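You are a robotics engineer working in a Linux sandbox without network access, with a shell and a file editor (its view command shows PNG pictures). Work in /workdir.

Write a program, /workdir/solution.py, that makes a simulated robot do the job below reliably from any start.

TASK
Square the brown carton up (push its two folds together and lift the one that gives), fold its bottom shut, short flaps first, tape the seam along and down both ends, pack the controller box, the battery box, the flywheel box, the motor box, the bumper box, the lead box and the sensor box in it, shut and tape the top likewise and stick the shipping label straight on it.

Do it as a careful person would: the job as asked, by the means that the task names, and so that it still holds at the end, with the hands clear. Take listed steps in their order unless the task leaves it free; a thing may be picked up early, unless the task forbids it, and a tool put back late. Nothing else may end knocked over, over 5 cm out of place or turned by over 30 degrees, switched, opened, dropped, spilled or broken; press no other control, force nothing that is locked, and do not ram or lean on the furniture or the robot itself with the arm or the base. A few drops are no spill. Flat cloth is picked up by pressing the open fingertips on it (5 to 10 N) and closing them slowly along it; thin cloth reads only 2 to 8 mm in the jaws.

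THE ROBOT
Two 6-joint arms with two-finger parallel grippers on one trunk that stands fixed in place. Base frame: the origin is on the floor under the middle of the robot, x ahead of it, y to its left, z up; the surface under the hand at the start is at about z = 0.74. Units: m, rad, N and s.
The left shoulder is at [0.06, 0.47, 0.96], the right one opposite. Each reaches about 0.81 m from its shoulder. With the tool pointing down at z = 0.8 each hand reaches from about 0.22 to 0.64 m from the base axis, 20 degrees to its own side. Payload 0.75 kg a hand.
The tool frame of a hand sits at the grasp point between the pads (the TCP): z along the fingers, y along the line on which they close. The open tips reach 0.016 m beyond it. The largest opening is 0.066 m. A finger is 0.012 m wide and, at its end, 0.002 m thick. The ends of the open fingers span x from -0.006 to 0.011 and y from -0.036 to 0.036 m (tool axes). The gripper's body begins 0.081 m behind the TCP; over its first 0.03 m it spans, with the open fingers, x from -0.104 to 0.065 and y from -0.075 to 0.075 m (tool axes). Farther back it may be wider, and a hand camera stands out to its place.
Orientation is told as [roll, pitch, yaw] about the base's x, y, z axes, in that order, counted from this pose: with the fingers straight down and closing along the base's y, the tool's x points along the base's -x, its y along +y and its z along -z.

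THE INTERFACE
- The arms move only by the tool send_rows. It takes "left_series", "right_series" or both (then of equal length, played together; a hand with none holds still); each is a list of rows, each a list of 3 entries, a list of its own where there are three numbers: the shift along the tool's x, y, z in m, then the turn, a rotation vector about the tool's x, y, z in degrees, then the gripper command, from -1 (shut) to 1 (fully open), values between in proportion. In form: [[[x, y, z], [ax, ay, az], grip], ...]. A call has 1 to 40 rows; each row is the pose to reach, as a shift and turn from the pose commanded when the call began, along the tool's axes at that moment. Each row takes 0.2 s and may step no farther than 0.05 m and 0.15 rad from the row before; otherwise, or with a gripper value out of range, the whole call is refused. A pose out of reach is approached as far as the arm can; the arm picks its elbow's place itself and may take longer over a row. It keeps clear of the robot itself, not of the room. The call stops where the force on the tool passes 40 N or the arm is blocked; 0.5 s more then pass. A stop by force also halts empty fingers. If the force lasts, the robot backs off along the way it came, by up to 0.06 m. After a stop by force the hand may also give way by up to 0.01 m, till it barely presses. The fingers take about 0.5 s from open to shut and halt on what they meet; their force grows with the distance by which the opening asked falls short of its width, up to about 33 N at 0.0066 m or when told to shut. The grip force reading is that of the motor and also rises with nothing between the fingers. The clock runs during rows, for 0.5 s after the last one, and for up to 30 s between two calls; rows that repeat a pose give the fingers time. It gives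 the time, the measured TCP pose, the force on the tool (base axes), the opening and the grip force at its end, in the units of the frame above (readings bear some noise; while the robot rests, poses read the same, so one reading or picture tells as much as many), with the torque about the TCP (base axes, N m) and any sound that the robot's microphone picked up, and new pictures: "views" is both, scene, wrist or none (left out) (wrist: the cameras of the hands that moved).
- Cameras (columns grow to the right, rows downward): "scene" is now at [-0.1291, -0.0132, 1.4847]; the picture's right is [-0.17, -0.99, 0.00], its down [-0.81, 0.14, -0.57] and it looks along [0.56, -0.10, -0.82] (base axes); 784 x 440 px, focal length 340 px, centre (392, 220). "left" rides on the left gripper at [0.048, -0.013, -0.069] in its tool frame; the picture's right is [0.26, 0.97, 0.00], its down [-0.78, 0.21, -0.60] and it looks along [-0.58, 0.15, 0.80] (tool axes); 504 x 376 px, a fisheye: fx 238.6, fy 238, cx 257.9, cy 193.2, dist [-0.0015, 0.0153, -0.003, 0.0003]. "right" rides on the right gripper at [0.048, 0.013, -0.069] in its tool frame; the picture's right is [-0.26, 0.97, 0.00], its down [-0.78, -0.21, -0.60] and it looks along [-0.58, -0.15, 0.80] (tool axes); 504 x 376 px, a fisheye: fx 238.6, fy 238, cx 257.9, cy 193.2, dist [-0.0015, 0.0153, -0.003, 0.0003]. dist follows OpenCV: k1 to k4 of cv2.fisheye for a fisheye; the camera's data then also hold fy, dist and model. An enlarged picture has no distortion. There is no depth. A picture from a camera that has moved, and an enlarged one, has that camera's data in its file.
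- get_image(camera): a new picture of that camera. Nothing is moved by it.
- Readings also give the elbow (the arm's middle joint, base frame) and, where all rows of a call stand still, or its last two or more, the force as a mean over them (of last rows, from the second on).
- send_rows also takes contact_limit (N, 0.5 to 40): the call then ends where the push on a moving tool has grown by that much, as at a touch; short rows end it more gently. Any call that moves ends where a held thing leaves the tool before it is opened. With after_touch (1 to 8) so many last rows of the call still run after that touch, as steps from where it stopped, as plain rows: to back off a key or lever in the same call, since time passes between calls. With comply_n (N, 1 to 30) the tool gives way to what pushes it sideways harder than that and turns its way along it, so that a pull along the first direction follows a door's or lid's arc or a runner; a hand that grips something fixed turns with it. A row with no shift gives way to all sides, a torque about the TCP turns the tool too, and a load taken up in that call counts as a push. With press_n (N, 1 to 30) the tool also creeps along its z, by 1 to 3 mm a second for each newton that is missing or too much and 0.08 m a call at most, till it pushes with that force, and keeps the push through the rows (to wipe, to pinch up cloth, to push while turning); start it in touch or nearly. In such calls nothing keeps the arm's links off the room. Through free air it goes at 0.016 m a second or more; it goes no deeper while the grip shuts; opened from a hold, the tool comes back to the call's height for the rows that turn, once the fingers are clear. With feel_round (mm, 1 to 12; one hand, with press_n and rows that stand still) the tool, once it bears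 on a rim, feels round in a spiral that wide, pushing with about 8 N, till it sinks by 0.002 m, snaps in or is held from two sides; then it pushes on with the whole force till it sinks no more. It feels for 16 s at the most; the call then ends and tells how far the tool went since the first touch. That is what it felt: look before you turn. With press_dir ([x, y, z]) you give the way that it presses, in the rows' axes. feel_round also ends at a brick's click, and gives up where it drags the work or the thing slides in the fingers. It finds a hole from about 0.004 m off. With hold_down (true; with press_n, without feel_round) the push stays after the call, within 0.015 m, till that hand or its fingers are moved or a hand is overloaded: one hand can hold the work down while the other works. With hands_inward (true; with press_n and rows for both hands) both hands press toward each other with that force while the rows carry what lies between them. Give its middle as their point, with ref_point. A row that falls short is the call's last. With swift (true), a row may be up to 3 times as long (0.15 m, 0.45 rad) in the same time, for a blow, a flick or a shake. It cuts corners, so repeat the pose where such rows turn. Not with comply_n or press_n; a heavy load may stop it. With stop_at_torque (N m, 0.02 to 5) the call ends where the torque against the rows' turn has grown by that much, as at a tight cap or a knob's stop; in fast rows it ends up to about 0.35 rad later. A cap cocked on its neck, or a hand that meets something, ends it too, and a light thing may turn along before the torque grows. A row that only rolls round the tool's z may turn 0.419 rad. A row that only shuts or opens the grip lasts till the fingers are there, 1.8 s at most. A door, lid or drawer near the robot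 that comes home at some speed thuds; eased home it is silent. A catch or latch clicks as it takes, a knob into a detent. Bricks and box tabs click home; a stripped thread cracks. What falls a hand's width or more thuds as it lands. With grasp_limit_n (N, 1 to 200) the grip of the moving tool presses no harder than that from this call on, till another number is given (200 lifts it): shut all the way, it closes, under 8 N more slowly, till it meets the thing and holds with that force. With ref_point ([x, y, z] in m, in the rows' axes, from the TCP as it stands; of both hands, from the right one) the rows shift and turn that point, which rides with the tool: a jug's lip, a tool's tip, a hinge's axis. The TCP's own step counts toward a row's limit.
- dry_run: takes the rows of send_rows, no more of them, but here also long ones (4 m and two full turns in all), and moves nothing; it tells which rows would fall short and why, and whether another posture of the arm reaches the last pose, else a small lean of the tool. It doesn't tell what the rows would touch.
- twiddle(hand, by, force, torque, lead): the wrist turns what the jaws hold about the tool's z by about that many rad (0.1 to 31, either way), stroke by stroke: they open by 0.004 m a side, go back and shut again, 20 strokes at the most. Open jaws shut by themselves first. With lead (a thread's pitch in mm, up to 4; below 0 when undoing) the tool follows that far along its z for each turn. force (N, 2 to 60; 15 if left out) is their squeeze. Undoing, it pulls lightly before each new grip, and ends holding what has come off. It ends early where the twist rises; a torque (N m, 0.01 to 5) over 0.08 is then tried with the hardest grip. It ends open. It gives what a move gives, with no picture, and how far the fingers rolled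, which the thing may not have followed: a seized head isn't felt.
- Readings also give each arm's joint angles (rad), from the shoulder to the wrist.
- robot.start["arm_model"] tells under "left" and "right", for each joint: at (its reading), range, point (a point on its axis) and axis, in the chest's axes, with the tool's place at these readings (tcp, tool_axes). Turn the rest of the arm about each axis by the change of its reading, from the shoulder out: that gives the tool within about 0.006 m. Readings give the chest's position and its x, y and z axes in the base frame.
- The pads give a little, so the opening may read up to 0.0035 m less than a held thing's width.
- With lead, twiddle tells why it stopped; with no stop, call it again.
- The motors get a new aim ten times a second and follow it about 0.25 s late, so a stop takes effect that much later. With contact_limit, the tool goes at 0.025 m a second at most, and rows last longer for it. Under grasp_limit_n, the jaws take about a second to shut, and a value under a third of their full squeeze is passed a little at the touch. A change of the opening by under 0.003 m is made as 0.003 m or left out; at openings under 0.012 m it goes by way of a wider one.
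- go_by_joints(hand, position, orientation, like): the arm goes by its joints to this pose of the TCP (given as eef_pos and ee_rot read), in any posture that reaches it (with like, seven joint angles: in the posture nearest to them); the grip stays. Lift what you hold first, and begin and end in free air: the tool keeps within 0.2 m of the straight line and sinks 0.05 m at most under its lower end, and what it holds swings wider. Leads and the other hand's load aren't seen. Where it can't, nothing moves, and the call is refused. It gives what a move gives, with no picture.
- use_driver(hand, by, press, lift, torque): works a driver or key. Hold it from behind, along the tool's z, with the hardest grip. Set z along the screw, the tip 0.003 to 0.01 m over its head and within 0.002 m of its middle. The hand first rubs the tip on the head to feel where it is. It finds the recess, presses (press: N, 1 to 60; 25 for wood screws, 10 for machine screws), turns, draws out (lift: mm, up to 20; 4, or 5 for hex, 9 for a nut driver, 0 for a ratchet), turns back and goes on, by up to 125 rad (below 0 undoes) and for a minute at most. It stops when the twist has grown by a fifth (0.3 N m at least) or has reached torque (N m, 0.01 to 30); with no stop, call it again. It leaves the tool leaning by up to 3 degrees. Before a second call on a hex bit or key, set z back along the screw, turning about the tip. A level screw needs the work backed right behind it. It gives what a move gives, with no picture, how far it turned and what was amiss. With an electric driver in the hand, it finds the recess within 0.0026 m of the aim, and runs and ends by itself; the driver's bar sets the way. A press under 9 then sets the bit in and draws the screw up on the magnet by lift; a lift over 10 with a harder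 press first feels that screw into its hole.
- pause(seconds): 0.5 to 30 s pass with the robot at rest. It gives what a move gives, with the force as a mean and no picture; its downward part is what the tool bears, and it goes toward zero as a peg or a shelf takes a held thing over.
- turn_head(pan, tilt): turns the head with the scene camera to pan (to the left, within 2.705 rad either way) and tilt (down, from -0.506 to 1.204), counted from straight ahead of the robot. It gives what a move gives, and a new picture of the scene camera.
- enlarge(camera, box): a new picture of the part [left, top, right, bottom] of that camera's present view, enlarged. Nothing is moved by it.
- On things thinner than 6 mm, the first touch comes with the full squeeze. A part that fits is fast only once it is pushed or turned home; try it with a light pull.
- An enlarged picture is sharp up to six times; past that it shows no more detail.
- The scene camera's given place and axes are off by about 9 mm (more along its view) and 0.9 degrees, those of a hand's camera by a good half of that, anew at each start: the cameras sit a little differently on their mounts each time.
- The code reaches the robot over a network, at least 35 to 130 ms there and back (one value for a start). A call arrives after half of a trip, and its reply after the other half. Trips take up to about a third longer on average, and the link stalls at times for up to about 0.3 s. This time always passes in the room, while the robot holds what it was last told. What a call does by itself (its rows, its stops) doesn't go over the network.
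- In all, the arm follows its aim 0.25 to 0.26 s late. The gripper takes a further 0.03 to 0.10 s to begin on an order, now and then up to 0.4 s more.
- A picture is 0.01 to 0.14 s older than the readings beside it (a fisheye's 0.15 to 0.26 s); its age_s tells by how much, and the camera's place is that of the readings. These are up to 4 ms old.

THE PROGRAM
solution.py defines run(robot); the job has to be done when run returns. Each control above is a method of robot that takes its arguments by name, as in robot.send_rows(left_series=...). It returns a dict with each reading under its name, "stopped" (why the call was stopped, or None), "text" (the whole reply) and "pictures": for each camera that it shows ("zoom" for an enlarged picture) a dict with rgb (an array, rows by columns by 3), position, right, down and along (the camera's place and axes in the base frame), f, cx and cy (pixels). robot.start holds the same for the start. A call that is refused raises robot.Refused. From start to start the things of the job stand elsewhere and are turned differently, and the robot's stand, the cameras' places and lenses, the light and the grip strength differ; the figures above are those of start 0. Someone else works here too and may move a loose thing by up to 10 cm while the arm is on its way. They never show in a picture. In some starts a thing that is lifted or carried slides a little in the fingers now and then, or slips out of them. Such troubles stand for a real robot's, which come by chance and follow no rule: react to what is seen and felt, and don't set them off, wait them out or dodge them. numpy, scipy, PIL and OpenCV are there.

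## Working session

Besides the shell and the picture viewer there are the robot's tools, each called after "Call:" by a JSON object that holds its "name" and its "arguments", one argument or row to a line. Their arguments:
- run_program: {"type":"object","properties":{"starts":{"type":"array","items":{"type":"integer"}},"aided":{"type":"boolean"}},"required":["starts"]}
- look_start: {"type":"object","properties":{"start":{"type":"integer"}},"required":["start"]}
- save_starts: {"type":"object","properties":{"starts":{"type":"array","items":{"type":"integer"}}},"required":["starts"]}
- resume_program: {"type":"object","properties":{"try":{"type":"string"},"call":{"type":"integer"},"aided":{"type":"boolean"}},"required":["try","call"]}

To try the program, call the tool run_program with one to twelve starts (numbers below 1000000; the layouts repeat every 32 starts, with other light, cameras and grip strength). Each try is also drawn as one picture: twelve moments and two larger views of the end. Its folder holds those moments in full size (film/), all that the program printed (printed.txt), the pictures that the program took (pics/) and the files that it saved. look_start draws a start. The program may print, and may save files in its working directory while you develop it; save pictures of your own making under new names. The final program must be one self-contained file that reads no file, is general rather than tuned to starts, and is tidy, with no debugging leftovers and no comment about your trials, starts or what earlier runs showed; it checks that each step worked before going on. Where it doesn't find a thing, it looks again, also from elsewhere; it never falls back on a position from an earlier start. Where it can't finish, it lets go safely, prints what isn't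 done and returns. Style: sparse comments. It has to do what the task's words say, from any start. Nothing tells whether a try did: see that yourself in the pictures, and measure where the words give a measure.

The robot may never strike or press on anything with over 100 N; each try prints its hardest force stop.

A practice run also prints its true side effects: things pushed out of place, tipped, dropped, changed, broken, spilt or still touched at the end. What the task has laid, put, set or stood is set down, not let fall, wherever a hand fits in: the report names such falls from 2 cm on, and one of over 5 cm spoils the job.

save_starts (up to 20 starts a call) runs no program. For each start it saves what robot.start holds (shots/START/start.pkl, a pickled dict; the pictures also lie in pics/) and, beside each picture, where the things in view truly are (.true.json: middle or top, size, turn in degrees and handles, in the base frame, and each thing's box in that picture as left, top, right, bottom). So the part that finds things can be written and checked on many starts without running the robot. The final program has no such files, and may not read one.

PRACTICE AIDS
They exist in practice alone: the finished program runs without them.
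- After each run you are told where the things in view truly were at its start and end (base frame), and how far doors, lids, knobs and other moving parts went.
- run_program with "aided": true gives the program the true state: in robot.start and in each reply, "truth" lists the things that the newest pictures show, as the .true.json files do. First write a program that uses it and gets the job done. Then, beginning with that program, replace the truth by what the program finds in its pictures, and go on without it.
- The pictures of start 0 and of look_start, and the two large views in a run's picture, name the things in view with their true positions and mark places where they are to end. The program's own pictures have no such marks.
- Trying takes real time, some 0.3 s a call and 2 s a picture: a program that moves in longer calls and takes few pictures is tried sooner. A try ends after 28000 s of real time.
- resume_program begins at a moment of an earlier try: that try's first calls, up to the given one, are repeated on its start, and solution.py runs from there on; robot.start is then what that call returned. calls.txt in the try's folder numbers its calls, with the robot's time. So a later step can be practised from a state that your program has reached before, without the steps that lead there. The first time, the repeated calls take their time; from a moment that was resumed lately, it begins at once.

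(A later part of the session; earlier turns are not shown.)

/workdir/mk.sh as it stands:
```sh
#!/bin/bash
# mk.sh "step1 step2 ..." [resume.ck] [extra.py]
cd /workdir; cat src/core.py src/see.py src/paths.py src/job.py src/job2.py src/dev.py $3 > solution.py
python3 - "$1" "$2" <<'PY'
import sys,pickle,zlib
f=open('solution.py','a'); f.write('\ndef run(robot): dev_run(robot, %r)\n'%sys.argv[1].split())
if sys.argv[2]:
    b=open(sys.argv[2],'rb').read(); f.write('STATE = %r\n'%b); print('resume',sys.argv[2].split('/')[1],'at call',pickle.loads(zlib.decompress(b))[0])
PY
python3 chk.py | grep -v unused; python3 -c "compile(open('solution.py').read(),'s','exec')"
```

View /tmp/m.png

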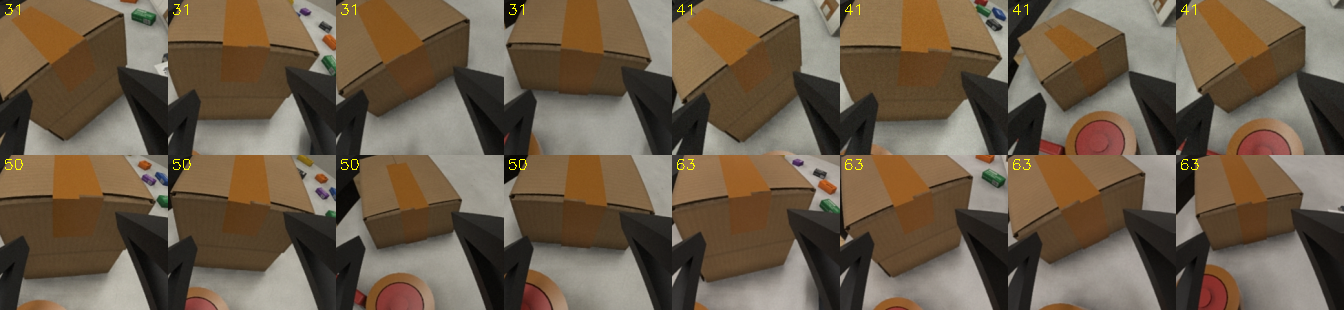

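Call:
{"name": "run_program", "arguments": {
  "starts": [58,59,60,61,62,95,48,49,51,52]
}}

```text
start 58: the program ran to its end; ended at 1985 s after 1000 calls; force stops 0; side effects: none; picture: runs/131_start58/film.png
truly, at the start (base frame, m): brown carton middle [0.354, 0.021, 0.742], turned -85.0 degrees; controller box middle [0.487, 0.222, 0.752], turned -86.0 degrees; brown carton inside top [0.31, 0.017, 0.828], turned -85.0 degrees; battery box middle [0.536, 0.445, 0.756], turned 109.0 degrees; flywheel box middle [0.588, -0.041, 0.75], turned -57.0 degrees; motor box middle [0.334, 0.335, 0.759], turned 46.0 degrees; bumper box middle [0.353, 0.248, 0.754], turned -108.0 degrees; lead box middle [0.587, 0.11, 0.753], turned 27.0 degrees; sensor box middle [0.611, 0.297, 0.751], turned -77.0 degrees; shipping label middle [0.73, -0.216, 0.815], turned -94.0 degrees; brown carton left wall middle [0.351, 0.056, 0.749], turned to 2.0 degrees (shut 90.0, open 0.0); brown carton left top flap middle [0.441, 0.063, 0.749], turned to 0.0 degrees (shut 90.0, open 0.0); brown carton left bottom flap middle [0.262, 0.048, 0.749], turned to 0.0 degrees (shut 90.0, open 0.0); brown carton front bottom flap middle [0.261, 0.013, 0.742], turned to 0.0 degrees (shut 90.0, open 0.0); brown carton back bottom flap middle [0.274, -0.156, 0.752], turned to 0.0 degrees (shut 90.0, open 0.0); brown carton front top flap middle [0.448, 0.028, 0.742], turned to 0.0 degrees (shut 90.0, open 0.0)
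truly, at the end (base frame, m): brown carton middle [0.449, 0.005, 0.792], turned -64.0 degrees; controller box middle [0.335, 0.039, 0.759], turned 114.0 degrees; brown carton inside top [0.371, -0.033, 0.748], turned -64.0 degrees; battery box middle [0.338, 0.034, 0.787], turned -65.0 degrees; flywheel box middle [0.372, -0.035, 0.753], turned 26.0 degrees; motor box middle [0.372, -0.032, 0.782], turned -154.0 degrees; bumper box middle [0.405, -0.1, 0.761], turned -64.0 degrees; lead box middle [0.404, -0.098, 0.788], turned -64.0 degrees; sensor box middle [0.373, -0.036, 0.812], turned 26.0 degrees; shipping label middle [0.404, -0.013, 0.845], turned 26.0 degrees; red tape gun middle [0.491, -0.338, 0.769], turned 19.0 degrees
truly, parts that move: brown carton left wall turns from 90 (shut) to 0 (open) degrees: 2 at the start, 2 to 135 on the way, 92 at the end; brown carton left top flap turns from 90 (shut) to 0 (open) degrees: 0 at the start, 0 to 105.5 on the way, 89.9 at the end; brown carton left bottom flap turns from 90 (shut) to 0 (open) degrees: 0 at the start, -0.3 to 153.8 on the way, 89.7 at the end; brown carton front bottom flap turns from 90 (shut) to 0 (open) degrees: 0 at the start, 0 to 90.4 on the way, 90 at the end; brown carton back bottom flap turns from 90 (shut) to 0 (open) degrees: 0 at the start, -0.1 to 90.4 on the way, 90 at the end; brown carton front top flap turns from 90 (shut) to 0 (open) degrees: 0 at the start, -0.3 to 90.3 on the way, 90.2 at the end; brown carton back wall turns from 90 (shut) to 0 (open) degrees: 178 at the start, 45 to 178 on the way, 88 at the end; brown carton back top flap turns from 90 (shut) to 0 (open) degrees: 0 at the start, -0.1 to 90.3 on the way, 90 at the end
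The carton is packed, taped and labelled.

start 59: the program ran to its end; ended at 2066 s after 1054 calls; force stops 0; side effects: none; picture: runs/131_start59/film.png
truly, at the start (base frame, m): brown carton middle [0.355, -0.084, 0.742], turned -77.0 degrees; controller box middle [0.325, 0.167, 0.752], turned 179.0 degrees; brown carton inside top [0.312, -0.094, 0.828], turned -77.0 degrees; battery box middle [0.429, 0.226, 0.756], turned 13.0 degrees; flywheel box middle [0.571, 0.002, 0.75], turned -104.0 degrees; motor box middle [0.373, 0.308, 0.759], turned 87.0 degrees; bumper box middle [0.541, 0.116, 0.754], turned -10.0 degrees; lead box middle [0.585, -0.143, 0.753], turned 87.0 degrees; sensor box middle [0.561, 0.243, 0.751], turned 36.0 degrees; shipping label middle [0.666, -0.418, 0.815], turned -70.0 degrees; brown carton left top flap middle [0.435, -0.029, 0.749], turned to 0.0 degrees (shut 90.0, open 0.0); brown carton left wall middle [0.347, -0.049, 0.749], turned to 2.0 degrees (shut 90.0, open 0.0); brown carton back bottom flap middle [0.303, -0.27, 0.752], turned to 0.0 degrees (shut 90.0, open 0.0); brown carton front bottom flap middle [0.264, -0.105, 0.742], turned to 0.0 degrees (shut 90.0, open 0.0); brown carton back wall middle [0.394, -0.249, 0.752], turned to 178.0 degrees (shut 90.0, open 0.0); brown carton left bottom flap middle [0.26, -0.07, 0.749], turned to 0.0 degrees (shut 90.0, open 0.0)
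truly, at the end (base frame, m): brown carton middle [0.452, 0.006, 0.792], turned -63.0 degrees; controller box middle [0.337, 0.037, 0.759], turned -63.0 degrees; brown carton inside top [0.375, -0.034, 0.748], turned -63.0 degrees; battery box middle [0.339, 0.036, 0.787], turned 115.0 degrees; flywheel box middle [0.374, -0.037, 0.753], turned 27.0 degrees; motor box middle [0.374, -0.034, 0.782], turned -151.0 degrees; bumper box middle [0.406, -0.097, 0.761], turned 118.0 degrees; lead box middle [0.407, -0.101, 0.788], turned -62.0 degrees; sensor box middle [0.374, -0.035, 0.812], turned -153.0 degrees; shipping label middle [0.416, -0.012, 0.845], turned 26.0 degrees; red tape gun middle [0.407, -0.465, 0.769], turned 5.0 degrees
truly, parts that move: brown carton left top flap turns from 90 (shut) to 0 (open) degrees: 0 at the start, -1 to 104.4 on the way, 89.9 at the end; brown carton left wall turns from 90 (shut) to 0 (open) degrees: 2 at the start, 2 to 96.7 on the way, 91.8 at the end; brown carton back bottom flap turns from 90 (shut) to 0 (open) degrees: 0 at the start, -1.4 to 90.4 on the way, 90 at the end; brown carton front bottom flap turns from 90 (shut) to 0 (open) degrees: 0 at the start, -0.4 to 90.4 on the way, 90 at the end; brown carton back wall turns from 90 (shut) to 0 (open) degrees: 178 at the start, 45 to 178 on the way, 88.2 at the end; brown carton left bottom flap turns from 90 (shut) to 0 (open) degrees: 0 at the start, -1 to 153.4 on the way, 89.7 at the end; brown carton back top flap turns from 90 (shut) to 0 (open) degrees: 0 at the start, 0 to 90.3 on the way, 89.9 at the end; brown carton front top flap turns from 90 (shut) to 0 (open) degrees: 0 at the start, -1 to 90.3 on the way, 90.1 at the end
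The carton is packed, taped and labelled.

start 60: the program ran to its end; ended at 2174 s after 1132 calls; force stops 0; side effects: none; picture: runs/131_start60/film.png
truly, at the start (base frame, m): controller box middle [0.64, 0.082, 0.752], turned -69.0 degrees; brown carton inside top [0.325, -0.046, 0.828], turned -84.0 degrees; battery box middle [0.514, 0.128, 0.756], turned 137.0 degrees; flywheel box middle [0.413, 0.228, 0.75], turned 33.0 degrees; motor box middle [0.464, 0.354, 0.759], turned -173.0 degrees; bumper box middle [0.569, 0.286, 0.754], turned 108.0 degrees; lead box middle [0.586, -0.096, 0.753], turned -88.0 degrees; sensor box middle [0.299, 0.215, 0.751], turned -72.0 degrees; shipping label middle [0.705, -0.376, 0.815], turned -85.0 degrees; brown carton left wall middle [0.366, -0.007, 0.749], turned to 2.0 degrees (shut 90.0, open 0.0); brown carton left bottom flap middle [0.276, -0.016, 0.749], turned to 0.0 degrees (shut 90.0, open 0.0); brown carton front bottom flap middle [0.276, -0.052, 0.742], turned to 0.0 degrees (shut 90.0, open 0.0); brown carton back wall middle [0.388, -0.21, 0.752], turned to 178.0 degrees (shut 90.0, open 0.0); brown carton back bottom flap middle [0.295, -0.221, 0.752], turned to 0.0 degrees (shut 90.0, open 0.0); brown carton left top flap middle [0.455, 0.003, 0.749], turned to 0.0 degrees (shut 90.0, open 0.0); brown carton front top flap middle [0.463, -0.031, 0.742], turned to 0.0 degrees (shut 90.0, open 0.0)
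truly, at the end (base frame, m): brown carton middle [0.453, 0.005, 0.792], turned -65.0 degrees; controller box middle [0.342, 0.036, 0.759], turned 115.0 degrees; brown carton inside top [0.375, -0.032, 0.748], turned -65.0 degrees; battery box middle [0.343, 0.037, 0.787], turned 115.0 degrees; flywheel box middle [0.372, -0.032, 0.753], turned 116.0 degrees; motor box middle [0.374, -0.032, 0.782], turned -63.0 degrees; bumper box middle [0.401, -0.095, 0.761], turned -66.0 degrees; lead box middle [0.405, -0.101, 0.788], turned -65.0 degrees; sensor box middle [0.372, -0.032, 0.812], turned 26.0 degrees; shipping label middle [0.408, -0.013, 0.845], turned 25.0 degrees; red tape gun middle [0.447, -0.437, 0.769], turned 11.0 degrees
truly, parts that move: brown carton left wall turns from 90 (shut) to 0 (open) degrees: 2 at the start, 2 to 96.9 on the way, 91.8 at the end; brown carton left bottom flap turns from 90 (shut) to 0 (open) degrees: 0 at the start, 0 to 154.4 on the way, 89.7 at the end; brown carton front bottom flap turns from 90 (shut) to 0 (open) degrees: 0 at the start, -0.1 to 90.4 on the way, 90 at the end; brown carton back wall turns from 90 (shut) to 0 (open) degrees: 178 at the start, 45 to 178 on the way, 88.2 at the end; brown carton back bottom flap turns from 90 (shut) to 0 (open) degrees: 0 at the start, -1 to 90.4 on the way, 90 at the end; brown carton left top flap turns from 90 (shut) to 0 (open) degrees: 0 at the start, -0.4 to 102.3 on the way, 89.9 at the end; brown carton front top flap turns from 90 (shut) to 0 (open) degrees: 0 at the start, -0.5 to 90.3 on the way, 90.2 at the end; brown carton right bottom flap turns from 90 (shut) to 0 (open) degrees: -0 at the start, -1.1 to 153.9 on the way, 89.7 at the end
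The carton is packed, taped and labelled.

start 61: the program ran to its end; ended at 1921 s after 955 calls; force stops 0; side effects: none; picture: runs/131_start61/film.png
truly, at the start (base frame, m): brown carton middle [0.39, 0.072, 0.742], turned -91.0 degrees; controller box middle [0.445, 0.28, 0.752], turned 17.0 degrees; brown carton inside top [0.346, 0.072, 0.828], turned -91.0 degrees; battery box middle [0.325, 0.366, 0.756], turned 116.0 degrees; flywheel box middle [0.602, 0.137, 0.75], turned 10.0 degrees; motor box middle [0.284, 0.25, 0.759], turned -170.0 degrees; bumper box middle [0.635, 0.327, 0.754], turned 57.0 degrees; lead box middle [0.578, -0.069, 0.753], turned -67.0 degrees; sensor box middle [0.449, 0.404, 0.751], turned 156.0 degrees; shipping label middle [0.708, -0.23, 0.815], turned -106.0 degrees; brown carton back wall middle [0.387, -0.098, 0.752], turned to 178.0 degrees (shut 90.0, open 0.0); brown carton back bottom flap middle [0.293, -0.097, 0.752], turned to 0.0 degrees (shut 90.0, open 0.0); brown carton back top flap middle [0.481, -0.1, 0.752], turned to 0.0 degrees (shut 90.0, open 0.0); brown carton front bottom flap middle [0.296, 0.073, 0.742], turned to 0.0 degrees (shut 90.0, open 0.0); brown carton left wall middle [0.391, 0.107, 0.749], turned to 2.0 degrees (shut 90.0, open 0.0); brown carton left bottom flap middle [0.301, 0.108, 0.749], turned to 0.0 degrees (shut 90.0, open 0.0)
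truly, at the end (base frame, m): brown carton middle [0.457, -0.001, 0.792], turned -65.0 degrees; controller box middle [0.345, 0.028, 0.759], turned 116.0 degrees; brown carton inside top [0.378, -0.038, 0.748], turned -65.0 degrees; battery box middle [0.344, 0.029, 0.787], turned -63.0 degrees; flywheel box middle [0.376, -0.038, 0.753], turned 25.0 degrees; motor box middle [0.379, -0.041, 0.782], turned 116.0 degrees; bumper box middle [0.41, -0.104, 0.761], turned -65.0 degrees; lead box middle [0.41, -0.103, 0.788], turned 116.0 degrees; sensor box middle [0.378, -0.043, 0.812], turned -154.0 degrees; shipping label middle [0.411, -0.016, 0.845], turned 25.0 degrees; red tape gun middle [0.469, -0.388, 0.769], turned 19.0 degrees
truly, parts that move: brown carton back wall turns from 90 (shut) to 0 (open) degrees: 178 at the start, 45 to 178 on the way, 88.1 at the end; brown carton back bottom flap turns from 90 (shut) to 0 (open) degrees: 0 at the start, -0.6 to 90.3 on the way, 90 at the end; brown carton back top flap turns from 90 (shut) to 0 (open) degrees: 0 at the start, -1.1 to 90.3 on the way, 90 at the end; brown carton front bottom flap turns from 90 (shut) to 0 (open) degrees: 0 at the start, -0.3 to 90.4 on the way, 90 at the end; brown carton left wall turns from 90 (shut) to 0 (open) degrees: 2 at the start, 2 to 135 on the way, 91.9 at the end; brown carton left bottom flap turns from 90 (shut) to 0 (open) degrees: 0 at the start, -0.2 to 151.3 on the way, 89.7 at the end; brown carton left top flap turns from 90 (shut) to 0 (open) degrees: 0 at the start, -0.8 to 100.2 on the way, 89.9 at the end; brown carton front top flap turns from 90 (shut) to 0 (open) degrees: 0 at the start, -0.3 to 90.3 on the way, 90.2 at the end
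The carton is packed, taped and labelled.

start 62: the program ran to its end; ended at 657 s after 345 calls; force stops 1, the hardest at 40 N; side effects: sp gun is still touched; picture: runs/131_start62/film.png
truly, at the start (base frame, m): brown carton middle [0.378, -0.008, 0.742], turned -75.0 degrees; controller box middle [0.397, 0.246, 0.752], turned 104.0 degrees; brown carton inside top [0.335, -0.019, 0.828], turned -75.0 degrees; battery box middle [0.302, 0.368, 0.756], turned -69.0 degrees; flywheel box middle [0.518, 0.182, 0.75], turned 3.0 degrees; motor box middle [0.63, 0.084, 0.759], turned -172.0 degrees; bumper box middle [0.625, 0.194, 0.754], turned -87.0 degrees; lead box middle [0.596, -0.044, 0.753], turned 35.0 degrees; sensor box middle [0.517, 0.337, 0.751], turned 160.0 degrees; shipping label middle [0.67, -0.338, 0.815], turned -108.0 degrees; brown carton left top flap middle [0.456, 0.05, 0.749], turned to 0.0 degrees (shut 90.0, open 0.0); brown carton left wall middle [0.369, 0.026, 0.749], turned to 2.0 degrees (shut 90.0, open 0.0); brown carton left bottom flap middle [0.282, 0.003, 0.749], turned to 0.0 degrees (shut 90.0, open 0.0); brown carton front bottom flap middle [0.288, -0.032, 0.742], turned to 0.0 degrees (shut 90.0, open 0.0); brown carton front top flap middle [0.469, 0.017, 0.742], turned to 0.0 degrees (shut 90.0, open 0.0); brown carton back bottom flap middle [0.332, -0.196, 0.752], turned to 0.0 degrees (shut 90.0, open 0.0)
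truly, at the end (base frame, m): brown carton middle [0.411, -0.108, 0.742], turned -87.0 degrees; controller box middle [0.386, 0.479, 0.752], turned -179.0 degrees; brown carton inside top [0.367, -0.111, 0.828], turned -87.0 degrees; battery box middle [0.302, 0.368, 0.756], turned -69.0 degrees; flywheel box middle [0.49, 0.464, 0.75], turned -1.0 degrees; motor box middle [0.403, 0.3, 0.759], turned 90.0 degrees; bumper box middle [0.625, 0.194, 0.754], turned -87.0 degrees; lead box middle [0.417, 0.374, 0.753], turned -180.0 degrees; sensor box middle [0.517, 0.337, 0.751], turned 160.0 degrees; shipping label middle [0.67, -0.338, 0.815], turned -108.0 degrees; red tape gun middle [0.391, -0.557, 1.062], turned -20.0 degrees; brown carton right bottom flap middle [0.333, -0.316, 0.761], turned to 0.4 degrees (shut 90.0, open 0.0); brown carton back bottom flap middle [0.327, -0.279, 0.782], turned to 0.1 degrees (shut 90.0, open 0.0); brown carton right wall middle [0.422, -0.312, 0.76], turned to 12.5 degrees (shut 90.0, open 0.0); brown carton back wall middle [0.42, -0.274, 0.782], turned to 167.5 degrees (shut 90.0, open 0.0); brown carton right top flap middle [0.512, -0.307, 0.76], turned to -0.0 degrees (shut 90.0, open 0.0)
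truly, parts that move: brown carton left top flap turns from 90 (shut) to 0 (open) degrees: 0 at the start, 0 to 0.1 on the way, 0.1 at the end; brown carton left wall turns from 90 (shut) to 0 (open) degrees: 2 at the start, 2 to 62.6 on the way, 12.5 at the end; brown carton left bottom flap turns from 90 (shut) to 0 (open) degrees: 0 at the start, 0 to 0 on the way, 0 at the end; brown carton front bottom flap turns from 90 (shut) to 0 (open) degrees: 0 at the start, 0 to 1 on the way, 0.6 at the end; brown carton front top flap turns from 90 (shut) to 0 (open) degrees: 0 at the start, 0 to 0.6 on the way, 0.6 at the end; brown carton back bottom flap turns from 90 (shut) to 0 (open) degrees: 0 at the start, 0 to 0.1 on the way, 0.1 at the end; brown carton back wall turns from 90 (shut) to 0 (open) degrees: 178 at the start, 117.4 to 178 on the way, 167.5 at the end; brown carton back top flap turns from 90 (shut) to 0 (open) degrees: 0 at the start, 0 to 0.1 on the way, 0.1 at the end
Trouble: the two hands find no posture for their work.
Trouble: the two hands find no posture for their work.
Trouble: the two hands find no posture for their work.
Trouble: the two hands find no posture for their work.
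Trouble: the right hand finds no posture for its work.
Trouble: the right hand finds no posture for its work.
Trouble: the right hand finds no posture for its work.
Trouble: the right hand finds no posture for its work.
Not done: squaring the carton, standing it up, shutting and taping its bottom, turning it round, taping the other end, laying it down, standing it upright, packing the boxes, shutting and taping its top, turning it round, taping the other end, sticking the label on, pressing it down, laying the tape gun back.

start 95: the program ran to its end; ended at 349 s after 179 calls; force stops 1, the hardest at 40 N; side effects: sp gun is still touched; picture: runs/131_start95/film.png
truly, at the start (base frame, m): brown carton middle [0.436, 0.087, 0.742], turned -87.0 degrees; controller box middle [0.411, 0.301, 0.752], turned -19.0 degrees; brown carton inside top [0.391, 0.084, 0.828], turned -87.0 degrees; battery box middle [0.343, 0.426, 0.756], turned -164.0 degrees; flywheel box middle [0.581, 0.361, 0.75], turned -9.0 degrees; motor box middle [0.315, 0.278, 0.759], turned 2.0 degrees; bumper box middle [0.619, 0.232, 0.754], turned 150.0 degrees; lead box middle [0.636, 0.078, 0.753], turned -40.0 degrees; sensor box middle [0.464, 0.411, 0.751], turned -108.0 degrees; shipping label middle [0.657, -0.202, 0.815], turned -76.0 degrees; brown carton back bottom flap middle [0.35, -0.088, 0.752], turned to 0.0 degrees (shut 90.0, open 0.0); brown carton front bottom flap middle [0.342, 0.082, 0.742], turned to 0.0 degrees (shut 90.0, open 0.0); brown carton left wall middle [0.434, 0.122, 0.749], turned to 2.0 degrees (shut 90.0, open 0.0); brown carton back wall middle [0.444, -0.083, 0.752], turned to 178.0 degrees (shut 90.0, open 0.0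); brown carton left bottom flap middle [0.344, 0.117, 0.749], turned to 0.0 degrees (shut 90.0, open 0.0); brown carton left top flap middle [0.524, 0.126, 0.749], turned to 0.0 degrees (shut 90.0, open 0.0)
truly, at the end (base frame, m): brown carton middle [0.402, -0.058, 0.742], turned -88.0 degrees; controller box middle [0.411, 0.301, 0.752], turned -19.0 degrees; brown carton inside top [0.357, -0.059, 0.828], turned -88.0 degrees; battery box middle [0.343, 0.426, 0.756], turned -164.0 degrees; flywheel box middle [0.581, 0.361, 0.75], turned -9.0 degrees; motor box middle [0.315, 0.278, 0.759], turned 2.0 degrees; bumper box middle [0.619, 0.232, 0.754], turned 150.0 degrees; lead box middle [0.636, 0.078, 0.753], turned -40.0 degrees; sensor box middle [0.464, 0.411, 0.751], turned -108.0 degrees; shipping label middle [0.657, -0.202, 0.815], turned -76.0 degrees; red tape gun middle [0.394, -0.552, 1.058], turned -19.0 degrees; brown carton right bottom flap middle [0.32, -0.264, 0.762], turned to 0.1 degrees (shut 90.0, open 0.0); brown carton right wall middle [0.41, -0.261, 0.762], turned to 14.0 degrees (shut 90.0, open 0.0); brown carton back bottom flap middle [0.315, -0.226, 0.787], turned to 0.0 degrees (shut 90.0, open 0.0); brown carton back wall middle [0.408, -0.222, 0.787], turned to 166.0 degrees (shut 90.0, open 0.0)
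truly, parts that move: brown carton back bottom flap turns from 90 (shut) to 0 (open) degrees: 0 at the start, 0 to 0 on the way, 0 at the end; brown carton front bottom flap turns from 90 (shut) to 0 (open) degrees: 0 at the start, 0 to 0.8 on the way, 0.8 at the end; brown carton left wall turns from 90 (shut) to 0 (open) degrees: 2 at the start, 2 to 67.8 on the way, 13.9 at the end; brown carton back wall turns from 90 (shut) to 0 (open) degrees: 178 at the start, 112.2 to 178 on the way, 166 at the end; brown carton left bottom flap turns from 90 (shut) to 0 (open) degrees: 0 at the start, 0 to 0 on the way, 0 at the end; brown carton left top flap turns from 90 (shut) to 0 (open) degrees: 0 at the start, 0 to 0 on the way, 0 at the end; brown carton back top flap turns from 90 (shut) to 0 (open) degrees: 0 at the start, 0 to 0 on the way, 0 at the end; brown carton front top flap turns from 90 (shut) to 0 (open) degrees: 0 at the start, 0 to 0.8 on the way, 0.8 at the end
Trouble: the two hands find no posture for their work.
Trouble: the two hands find no posture for their work.
Trouble: the two hands find no posture for their work.
Trouble: the two hands find no posture for their work.
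Trouble: the right hand finds no posture for its work.
Trouble: the right hand finds no posture for its work.
Trouble: the right hand finds no posture for its work.
Trouble: the right hand finds no posture for its work.
Not done: squaring the carton, standing it up, shutting and taping its bottom, turning it round, taping the other end, laying it down, standing it upright, packing the boxes, shutting and taping its top, turning it round, taping the other end, sticking the label on, pressing it down, laying the tape gun back.

start 48: the program ran to its end; ended at 2101 s after 1029 calls; force stops 0; side effects: none; picture: runs/131_start48/film.png
truly, at the start (base frame, m): brown carton middle [0.43, 0.028, 0.742], turned -87.0 degrees; controller box middle [0.382, 0.239, 0.752], turned 6.0 degrees; brown carton inside top [0.386, 0.025, 0.828], turned -87.0 degrees; battery box middle [0.265, 0.237, 0.756], turned 140.0 degrees; flywheel box middle [0.482, 0.297, 0.75], turned -176.0 degrees; motor box middle [0.438, 0.459, 0.759], turned 129.0 degrees; bumper box middle [0.573, 0.382, 0.754], turned 130.0 degrees; lead box middle [0.569, 0.287, 0.753], turned -131.0 degrees; sensor box middle [0.308, 0.329, 0.751], turned 23.0 degrees; shipping label middle [0.667, -0.217, 0.815], turned -88.0 degrees; brown carton front bottom flap middle [0.336, 0.022, 0.742], turned to 0.0 degrees (shut 90.0, open 0.0); brown carton left bottom flap middle [0.338, 0.058, 0.749], turned to 0.0 degrees (shut 90.0, open 0.0); brown carton back bottom flap middle [0.347, -0.147, 0.752], turned to 0.0 degrees (shut 90.0, open 0.0); brown carton left wall middle [0.428, 0.063, 0.749], turned to 2.0 degrees (shut 90.0, open 0.0); brown carton back wall middle [0.44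, -0.142, 0.752], turned to 178.0 degrees (shut 90.0, open 0.0); brown carton left top flap middle [0.518, 0.068, 0.749], turned to 0.0 degrees (shut 90.0, open 0.0)
truly, at the end (base frame, m): brown carton middle [0.444, 0.008, 0.792], turned -64.0 degrees; controller box middle [0.328, 0.04, 0.759], turned 116.0 degrees; brown carton inside top [0.366, -0.03, 0.748], turned -64.0 degrees; battery box middle [0.332, 0.035, 0.787], turned -62.0 degrees; flywheel box middle [0.367, -0.035, 0.753], turned -64.0 degrees; motor box middle [0.366, -0.032, 0.782], turned -156.0 degrees; bumper box middle [0.398, -0.095, 0.761], turned 116.0 degrees; lead box middle [0.4, -0.098, 0.788], turned 115.0 degrees; sensor box middle [0.368, -0.035, 0.812], turned -155.0 degrees; shipping label middle [0.401, -0.008, 0.845], turned 27.0 degrees; red tape gun middle [0.41, -0.357, 0.769], turned -1.0 degrees
truly, parts that move: brown carton front bottom flap turns from 90 (shut) to 0 (open) degrees: 0 at the start, 0 to 90.4 on the way, 90 at the end; brown carton left bottom flap turns from 90 (shut) to 0 (open) degrees: 0 at the start, -0.8 to 153.4 on the way, 89.7 at the end; brown carton back bottom flap turns from 90 (shut) to 0 (open) degrees: 0 at the start, -0.3 to 90.4 on the way, 90 at the end; brown carton left wall turns from 90 (shut) to 0 (open) degrees: 2 at the start, 2 to 135 on the way, 91.4 at the end; brown carton back wall turns from 90 (shut) to 0 (open) degrees: 178 at the start, 45 to 178 on the way, 88.6 at the end; brown carton left top flap turns from 90 (shut) to 0 (open) degrees: 0 at the start, -0.7 to 105.3 on the way, 89.9 at the end; brown carton front top flap turns from 90 (shut) to 0 (open) degrees: 0 at the start, -0.7 to 90.3 on the way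, 90.2 at the end; brown carton right bottom flap turns from 90 (shut) to 0 (open) degrees: -0 at the start, -1.9 to 154.1 on the way, 89.7 at the end
The carton is packed, taped and labelled.

start 49: the program ran to its end; ended at 1896 s after 956 calls; force stops 0; side effects: none; picture: runs/131_start49/film.png
truly, at the start (base frame, m): brown carton middle [0.417, -0.055, 0.742], turned -90.0 degrees; controller box middle [0.416, 0.117, 0.752], turned -9.0 degrees; brown carton inside top [0.372, -0.055, 0.828], turned -90.0 degrees; battery box middle [0.423, 0.321, 0.756], turned -61.0 degrees; flywheel box middle [0.373, 0.203, 0.75], turned 140.0 degrees; motor box middle [0.284, 0.179, 0.759], turned 173.0 degrees; bumper box middle [0.58, 0.295, 0.754], turned 54.0 degrees; lead box middle [0.572, 0.169, 0.753], turned 13.0 degrees; sensor box middle [0.631, 0.06, 0.751], turned -124.0 degrees; shipping label middle [0.667, -0.34, 0.815], turned -90.0 degrees; brown carton left bottom flap middle [0.327, -0.02, 0.749], turned to 0.0 degrees (shut 90.0, open 0.0); brown carton front bottom flap middle [0.323, -0.055, 0.742], turned to 0.0 degrees (shut 90.0, open 0.0); brown carton left wall middle [0.417, -0.02, 0.749], turned to 2.0 degrees (shut 90.0, open 0.0); brown carton back bottom flap middle [0.323, -0.225, 0.752], turned to 0.0 degrees (shut 90.0, open 0.0); brown carton left top flap middle [0.507, -0.02, 0.749], turned to 0.0 degrees (shut 90.0, open 0.0); brown carton back wall middle [0.417, -0.225, 0.752], turned to 178.0 degrees (shut 90.0, open 0.0)
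truly, at the end (base frame, m): brown carton middle [0.453, 0.003, 0.792], turned -64.0 degrees; controller box middle [0.338, 0.033, 0.759], turned -63.0 degrees; brown carton inside top [0.375, -0.036, 0.748], turned -64.0 degrees; battery box middle [0.341, 0.029, 0.787], turned 116.0 degrees; flywheel box middle [0.375, -0.036, 0.753], turned -154.0 degrees; motor box middle [0.375, -0.036, 0.782], turned -154.0 degrees; bumper box middle [0.407, -0.1, 0.761], turned -63.0 degrees; lead box middle [0.406, -0.1, 0.788], turned -64.0 degrees; sensor box middle [0.377, -0.039, 0.812], turned 26.0 degrees; shipping label middle [0.409, -0.016, 0.845], turned 26.0 degrees; red tape gun middle [0.436, -0.454, 0.769], turned 5.0 degrees
truly, parts that move: brown carton left bottom flap turns from 90 (shut) to 0 (open) degrees: 0 at the start, -0.8 to 149.7 on the way, 89.7 at the end; brown carton front bottom flap turns from 90 (shut) to 0 (open) degrees: 0 at the start, -1.4 to 90.4 on the way, 90 at the end; brown carton left wall turns from 90 (shut) to 0 (open) degrees: 2 at the start, 2 to 94.6 on the way, 91.9 at the end; brown carton back bottom flap turns from 90 (shut) to 0 (open) degrees: 0 at the start, -1.5 to 90.3 on the way, 90 at the end; brown carton left top flap turns from 90 (shut) to 0 (open) degrees: 0 at the start, 0 to 105.9 on the way, 89.9 at the end; brown carton back wall turns from 90 (shut) to 0 (open) degrees: 178 at the start, 45 to 178 on the way, 88.1 at the end; brown carton right bottom flap turns from 90 (shut) to 0 (open) degrees: -0 at the start, -1.3 to 153.3 on the way, 89.7 at the end; brown carton front top flap turns from 90 (shut) to 0 (open) degrees: 0 at the start, -0.1 to 90.3 on the way, 90.2 at the end
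The carton is packed, taped and labelled.

start 51: the program ran to its end; ended at 1040 s after 515 calls; force stops 0; side effects: sp gun on the floor; picture: runs/131_start51/film.png
truly, at the start (base frame, m): brown carton middle [0.387, -0.07, 0.742], turned -86.0 degrees; controller box middle [0.351, 0.132, 0.752], turned 172.0 degrees; brown carton inside top [0.342, -0.073, 0.828], turned -86.0 degrees; battery box middle [0.527, 0.158, 0.756], turned 140.0 degrees; flywheel box middle [0.608, -0.109, 0.75], turned -21.0 degrees; motor box middle [0.377, 0.212, 0.759], turned 175.0 degrees; bumper box middle [0.551, 0.299, 0.754], turned -69.0 degrees; lead box middle [0.633, 0.152, 0.753], turned -56.0 degrees; sensor box middle [0.468, 0.353, 0.751], turned 34.0 degrees; shipping label middle [0.738, -0.342, 0.815], turned -100.0 degrees; brown carton front bottom flap middle [0.293, -0.076, 0.742], turned to 0.0 degrees (shut 90.0, open 0.0); brown carton left bottom flap middle [0.295, -0.041, 0.749], turned to 0.0 degrees (shut 90.0, open 0.0); brown carton left wall middle [0.385, -0.035, 0.749], turned to 2.0 degrees (shut 90.0, open 0.0); brown carton back bottom flap middle [0.304, -0.246, 0.752], turned to 0.0 degrees (shut 90.0, open 0.0); brown carton back wall middle [0.398, -0.24, 0.752], turned to 178.0 degrees (shut 90.0, open 0.0); brown carton left top flap middle [0.474, -0.029, 0.749], turned to 0.0 degrees (shut 90.0, open 0.0)
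truly, at the end (base frame, m): brown carton middle [0.328, -0.188, 0.876], turned -53.0 degrees; controller box middle [0.338, 0.319, 0.752], turned 1.0 degrees; battery box middle [0.343, 0.243, 0.756], turned 0.0 degrees; flywheel box middle [0.414, 0.427, 0.75], turned -90.0 degrees; motor box middle [0.325, 0.424, 0.759], turned 90.0 degrees; bumper box middle [0.551, 0.299, 0.754], turned -69.0 degrees; lead box middle [0.633, 0.152, 0.753], turned -56.0 degrees; sensor box middle [0.468, 0.353, 0.751], turned 34.0 degrees; shipping label middle [0.738, -0.342, 0.815], turned -100.0 degrees; brown carton right wall middle [0.47, -0.232, 0.876], turned to 90.8 degrees (shut 90.0, open 0.0); brown carton right bottom flap middle [0.443, -0.198, 0.92], turned to 94.4 degrees (shut 90.0, open 0.0); brown carton front bottom flap middle [0.356, -0.167, 0.953], turned to 53.5 degrees (shut 90.0, open 0.0)
truly, parts that move: brown carton front bottom flap turns from 90 (shut) to 0 (open) degrees: 0 at the start, -0.1 to 90.4 on the way, 53.5 at the end; brown carton left bottom flap turns from 90 (shut) to 0 (open) degrees: 0 at the start, -0.5 to 153.2 on the way, 93 at the end; brown carton left wall turns from 90 (shut) to 0 (open) degrees: 2 at the start, 2 to 95.3 on the way, 90.8 at the end; brown carton back bottom flap turns from 90 (shut) to 0 (open) degrees: 0 at the start, -0.1 to 90.4 on the way, 53.5 at the end; brown carton back wall turns from 90 (shut) to 0 (open) degrees: 178 at the start, 45 to 178 on the way, 89.2 at the end; brown carton left top flap turns from 90 (shut) to 0 (open) degrees: 0 at the start, 0 to 0 on the way, 0 at the end; brown carton right bottom flap turns from 90 (shut) to 0 (open) degrees: -0 at the start, -1.2 to 155 on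 the way, 94.4 at the end; brown carton front top flap turns from 90 (shut) to 0 (open) degrees: 0 at the start, 0 to 1.3 on the way, 0.8 at the end
Trouble: the tape gun is not to be seen.
Trouble: the tape gun is not to be seen.
Trouble: the tape gun is not to be seen.
Trouble: the tape gun is not to be seen.
Not done: shutting and taping its bottom, turning it round, taping the other end, laying it down, standing it upright, packing the boxes, shutting and taping its top, turning it round, taping the other end, sticking the label on, pressing it down.

start 52: the program ran to its end; ended at 1963 s after 994 calls; force stops 0; side effects: none; picture: runs/131_start52/film.png
truly, at the start (base frame, m): controller box middle [0.562, 0.157, 0.752], turned -98.0 degrees; brown carton inside top [0.452, -0.027, 0.828], turned -92.0 degrees; battery box middle [0.473, 0.286, 0.756], turned -98.0 degrees; flywheel box middle [0.591, 0.299, 0.75], turned -29.0 degrees; motor box middle [0.306, 0.152, 0.759], turned -30.0 degrees; bumper box middle [0.448, 0.177, 0.754], turned -45.0 degrees; lead box middle [0.647, 0.18, 0.753], turned 112.0 degrees; sensor box middle [0.319, 0.242, 0.751], turned -82.0 degrees; shipping label middle [0.741, -0.242, 0.815], turned -88.0 degrees; brown carton back bottom flap middle [0.398, -0.195, 0.752], turned to 0.0 degrees (shut 90.0, open 0.0); brown carton front bottom flap middle [0.402, -0.025, 0.742], turned to 0.0 degrees (shut 90.0, open 0.0); brown carton left bottom flap middle [0.407, 0.01, 0.749], turned to 0.0 degrees (shut 90.0, open 0.0); brown carton back wall middle [0.492, -0.198, 0.752], turned to 178.0 degrees (shut 90.0, open 0.0); brown carton left wall middle [0.497, 0.007, 0.749], turned to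 2.0 degrees (shut 90.0, open 0.0); brown carton back top flap middle [0.585, -0.2, 0.752], turned to 0.0 degrees (shut 90.0, open 0.0); brown carton front top flap middle [0.59, -0.03, 0.742], turned to 0.0 degrees (shut 90.0, open 0.0)
truly, at the end (base frame, m): brown carton middle [0.448, 0.006, 0.792], turned -62.0 degrees; controller box middle [0.335, 0.033, 0.759], turned 118.0 degrees; brown carton inside top [0.372, -0.035, 0.748], turned -62.0 degrees; battery box middle [0.333, 0.032, 0.787], turned -61.0 degrees; flywheel box middle [0.369, -0.035, 0.753], turned 118.0 degrees; motor box middle [0.37, -0.037, 0.782], turned 28.0 degrees; bumper box middle [0.403, -0.102, 0.761], turned 117.0 degrees; lead box middle [0.404, -0.101, 0.788], turned -62.0 degrees; sensor box middle [0.37, -0.037, 0.812], turned 28.0 degrees; shipping label middle [0.404, -0.019, 0.845], turned 28.0 degrees; red tape gun middle [0.436, -0.434, 0.769], turned -5.0 degrees
truly, parts that move: brown carton back bottom flap turns from 90 (shut) to 0 (open) degrees: 0 at the start, -0.3 to 90.3 on the way, 90 at the end; brown carton front bottom flap turns from 90 (shut) to 0 (open) degrees: 0 at the start, -0.3 to 90.4 on the way, 90 at the end; brown carton left bottom flap turns from 90 (shut) to 0 (open) degrees: 0 at the start, -1.2 to 151.8 on the way, 89.7 at the end; brown carton back wall turns from 90 (shut) to 0 (open) degrees: 178 at the start, 45 to 178 on the way, 87.9 at the end; brown carton left wall turns from 90 (shut) to 0 (open) degrees: 2 at the start, 2 to 135 on the way, 92.1 at the end; brown carton back top flap turns from 90 (shut) to 0 (open) degrees: 0 at the start, -1.1 to 90.3 on the way, 90 at the end; brown carton front top flap turns from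 90 (shut) to 0 (open) degrees: 0 at the start, -0.4 to 90.3 on the way, 90.2 at the end; brown carton left top flap turns from 90 (shut) to 0 (open) degrees: 0 at the start, -0.8 to 101.8 on the way, 89.9 at the end
The carton is packed, taped and labelled.
```

```bash
cd /workdir; tail -n 45 runs/131_start51/calls.txt | cut -c1-110 | awk 'NR%1==0' | head -60; ls runs/131_start51/pics | grep png | tail -22 | tr '\n' ' '
```

```text
470 954.5 s send_rows
471 957.8 s send_rows
472 958.6 s send_rows
473 963.4 s send_rows
474 965.8 s send_rows
475 966.5 s send_rows
476 968.8 s send_rows
477 969.8 s send_rows
478 969.9 s enlarge
479 970.1 s enlarge
480 972.2 s enlarge
481 972.3 s enlarge
482 974.9 s send_rows
483 975.7 s send_rows
484 980.0 s send_rows
485 983.9 s send_rows
486 984.7 s send_rows
487 988.5 s send_rows
488 992.1 s send_rows
489 992.9 s send_rows
490 998.2 s send_rows
491 1000.3 s send_rows
492 1001.1 s send_rows
493 1003.2 s send_rows
494 1004.2 s send_rows
495 1005.4 s send_rows
496 1006.2 s go_by_joints
497 1006.3 s enlarge
498 1007.6 s send_rows
499 1008.4 s go_by_joints
500 1008.5 s enlarge
501 1010.6 s enlarge
502 1010.7 s enlarge
503 1013.3 s send_rows
504 1014.1 s send_rows
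505 1018.3 s send_rows
506 1022.2 s send_rows
507 1023.0 s send_rows
508 1026.9 s send_rows
509 1030.0 s send_rows
510 1030.8 s send_rows
511 1035.3 s send_rows
512 1037.4 s send_rows
513 1038.2 s send_rows
514 1040.3 s send_rows
512_zoom.png 513_zoom.png 515_left.png 519_left.png 522_right.png 525_right.png 528_zoom.png 529_zoom.png 530_zoom.png 531_zoom.png 533_left.png 536_left.png 539_right.png 543_right.png 548_zoom.png 551_zoom.png 552_zoom.png 553_zoom.png 555_left.png 558_left.png 561_right.png 564_right.png 
```

View /workdir/runs/131_start51/film.png

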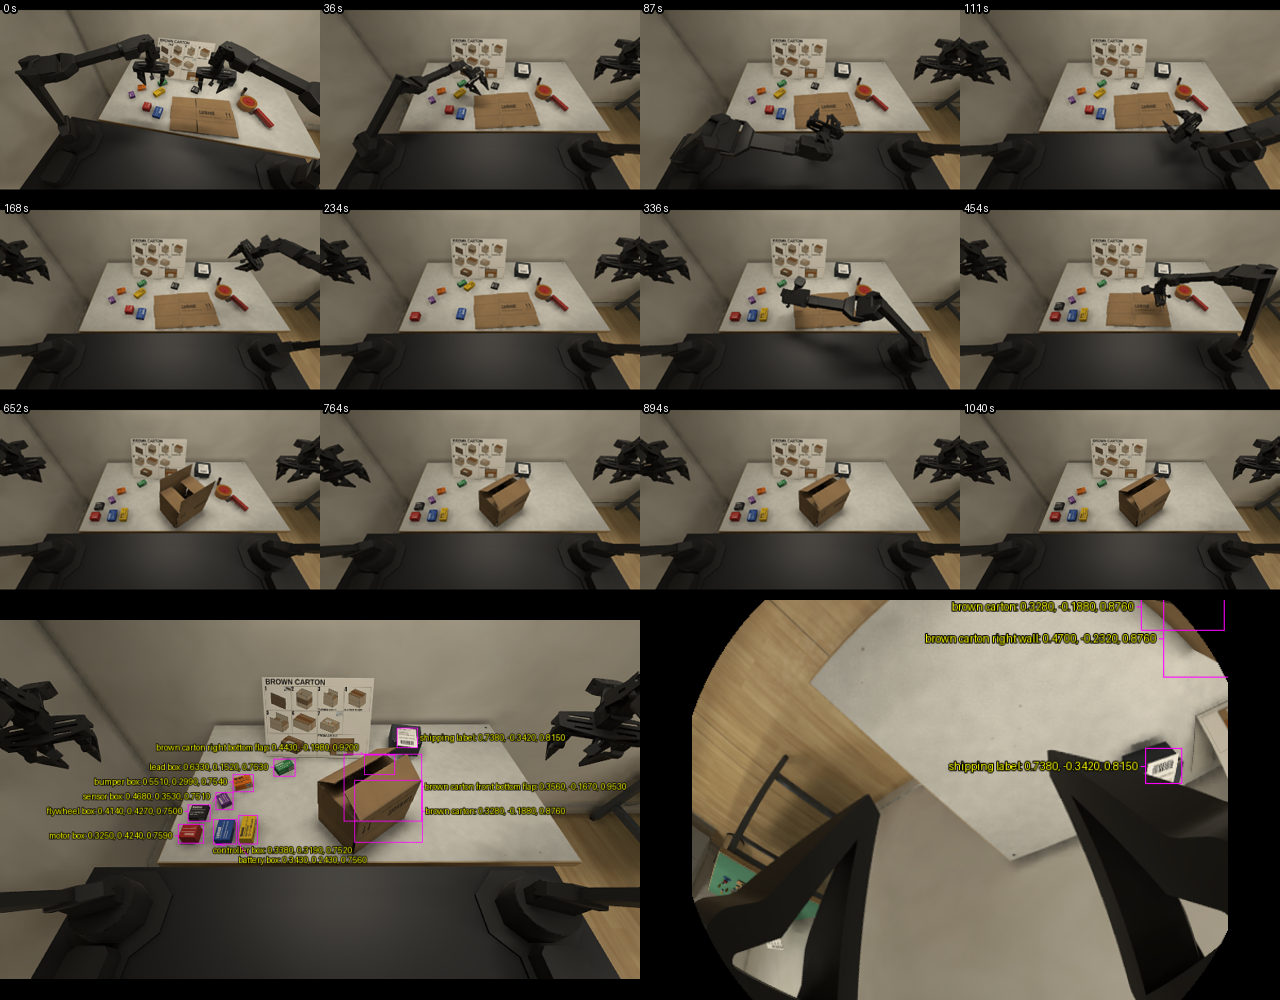

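```bash
cd /workdir && ./mk.sh "calibrate survey clear square stand_up tape_bottom1"; sed -n '/^3[2-7][0-9] /p' runs/131_start51/calls.txt | awk '{printf "%s:%s:%s ", $1, $2, substr($4,1,4)}'
```

```text
undefined self top
320:671.6:send 321:673.0:send 322:674.3:send 323:675.4:send 324:676.4:send 325:677.4:send 326:678.6:send 327:679.8:send 328:680.9:send 329:687.5:paus 330:689.8:send 331:691.0:send 332:691.8:send 333:693.6:send 334:697.9:send 335:698.0:enla 336:698.3:enla 337:699.5:send 338:703.9:send 339:704.1:enla 340:705.7:send 341:706.5:send 342:707.3:send 343:708.2:send 344:710.0:send 345:711.4:send 346:714.2:send 347:715.2:send 348:716.0:send 349:716.8:send 350:717.6:send 351:718.5:send 352:719.2:send 353:721.4:go_b 354:723.0:go_b 355:724.5:go_b 356:728.7:send 357:729.7:send 358:731.3:go_b 359:732.8:go_b 360:734.4:go_b 361:735.9:go_b 362:736.0:enla 363:738.5:send 364:744.1:send 365:744.2:enla 366:746.2:enla 367:746.4:enla 368:749.0:send 369:749.8:send 370:754.5:send 371:758.6:send 372:759.4:send 373:763.5:send 374:767.2:send 375:768.1:send 376:775.3:send 377:777.5:send 378:778.3:send 379:780.4:send 
```

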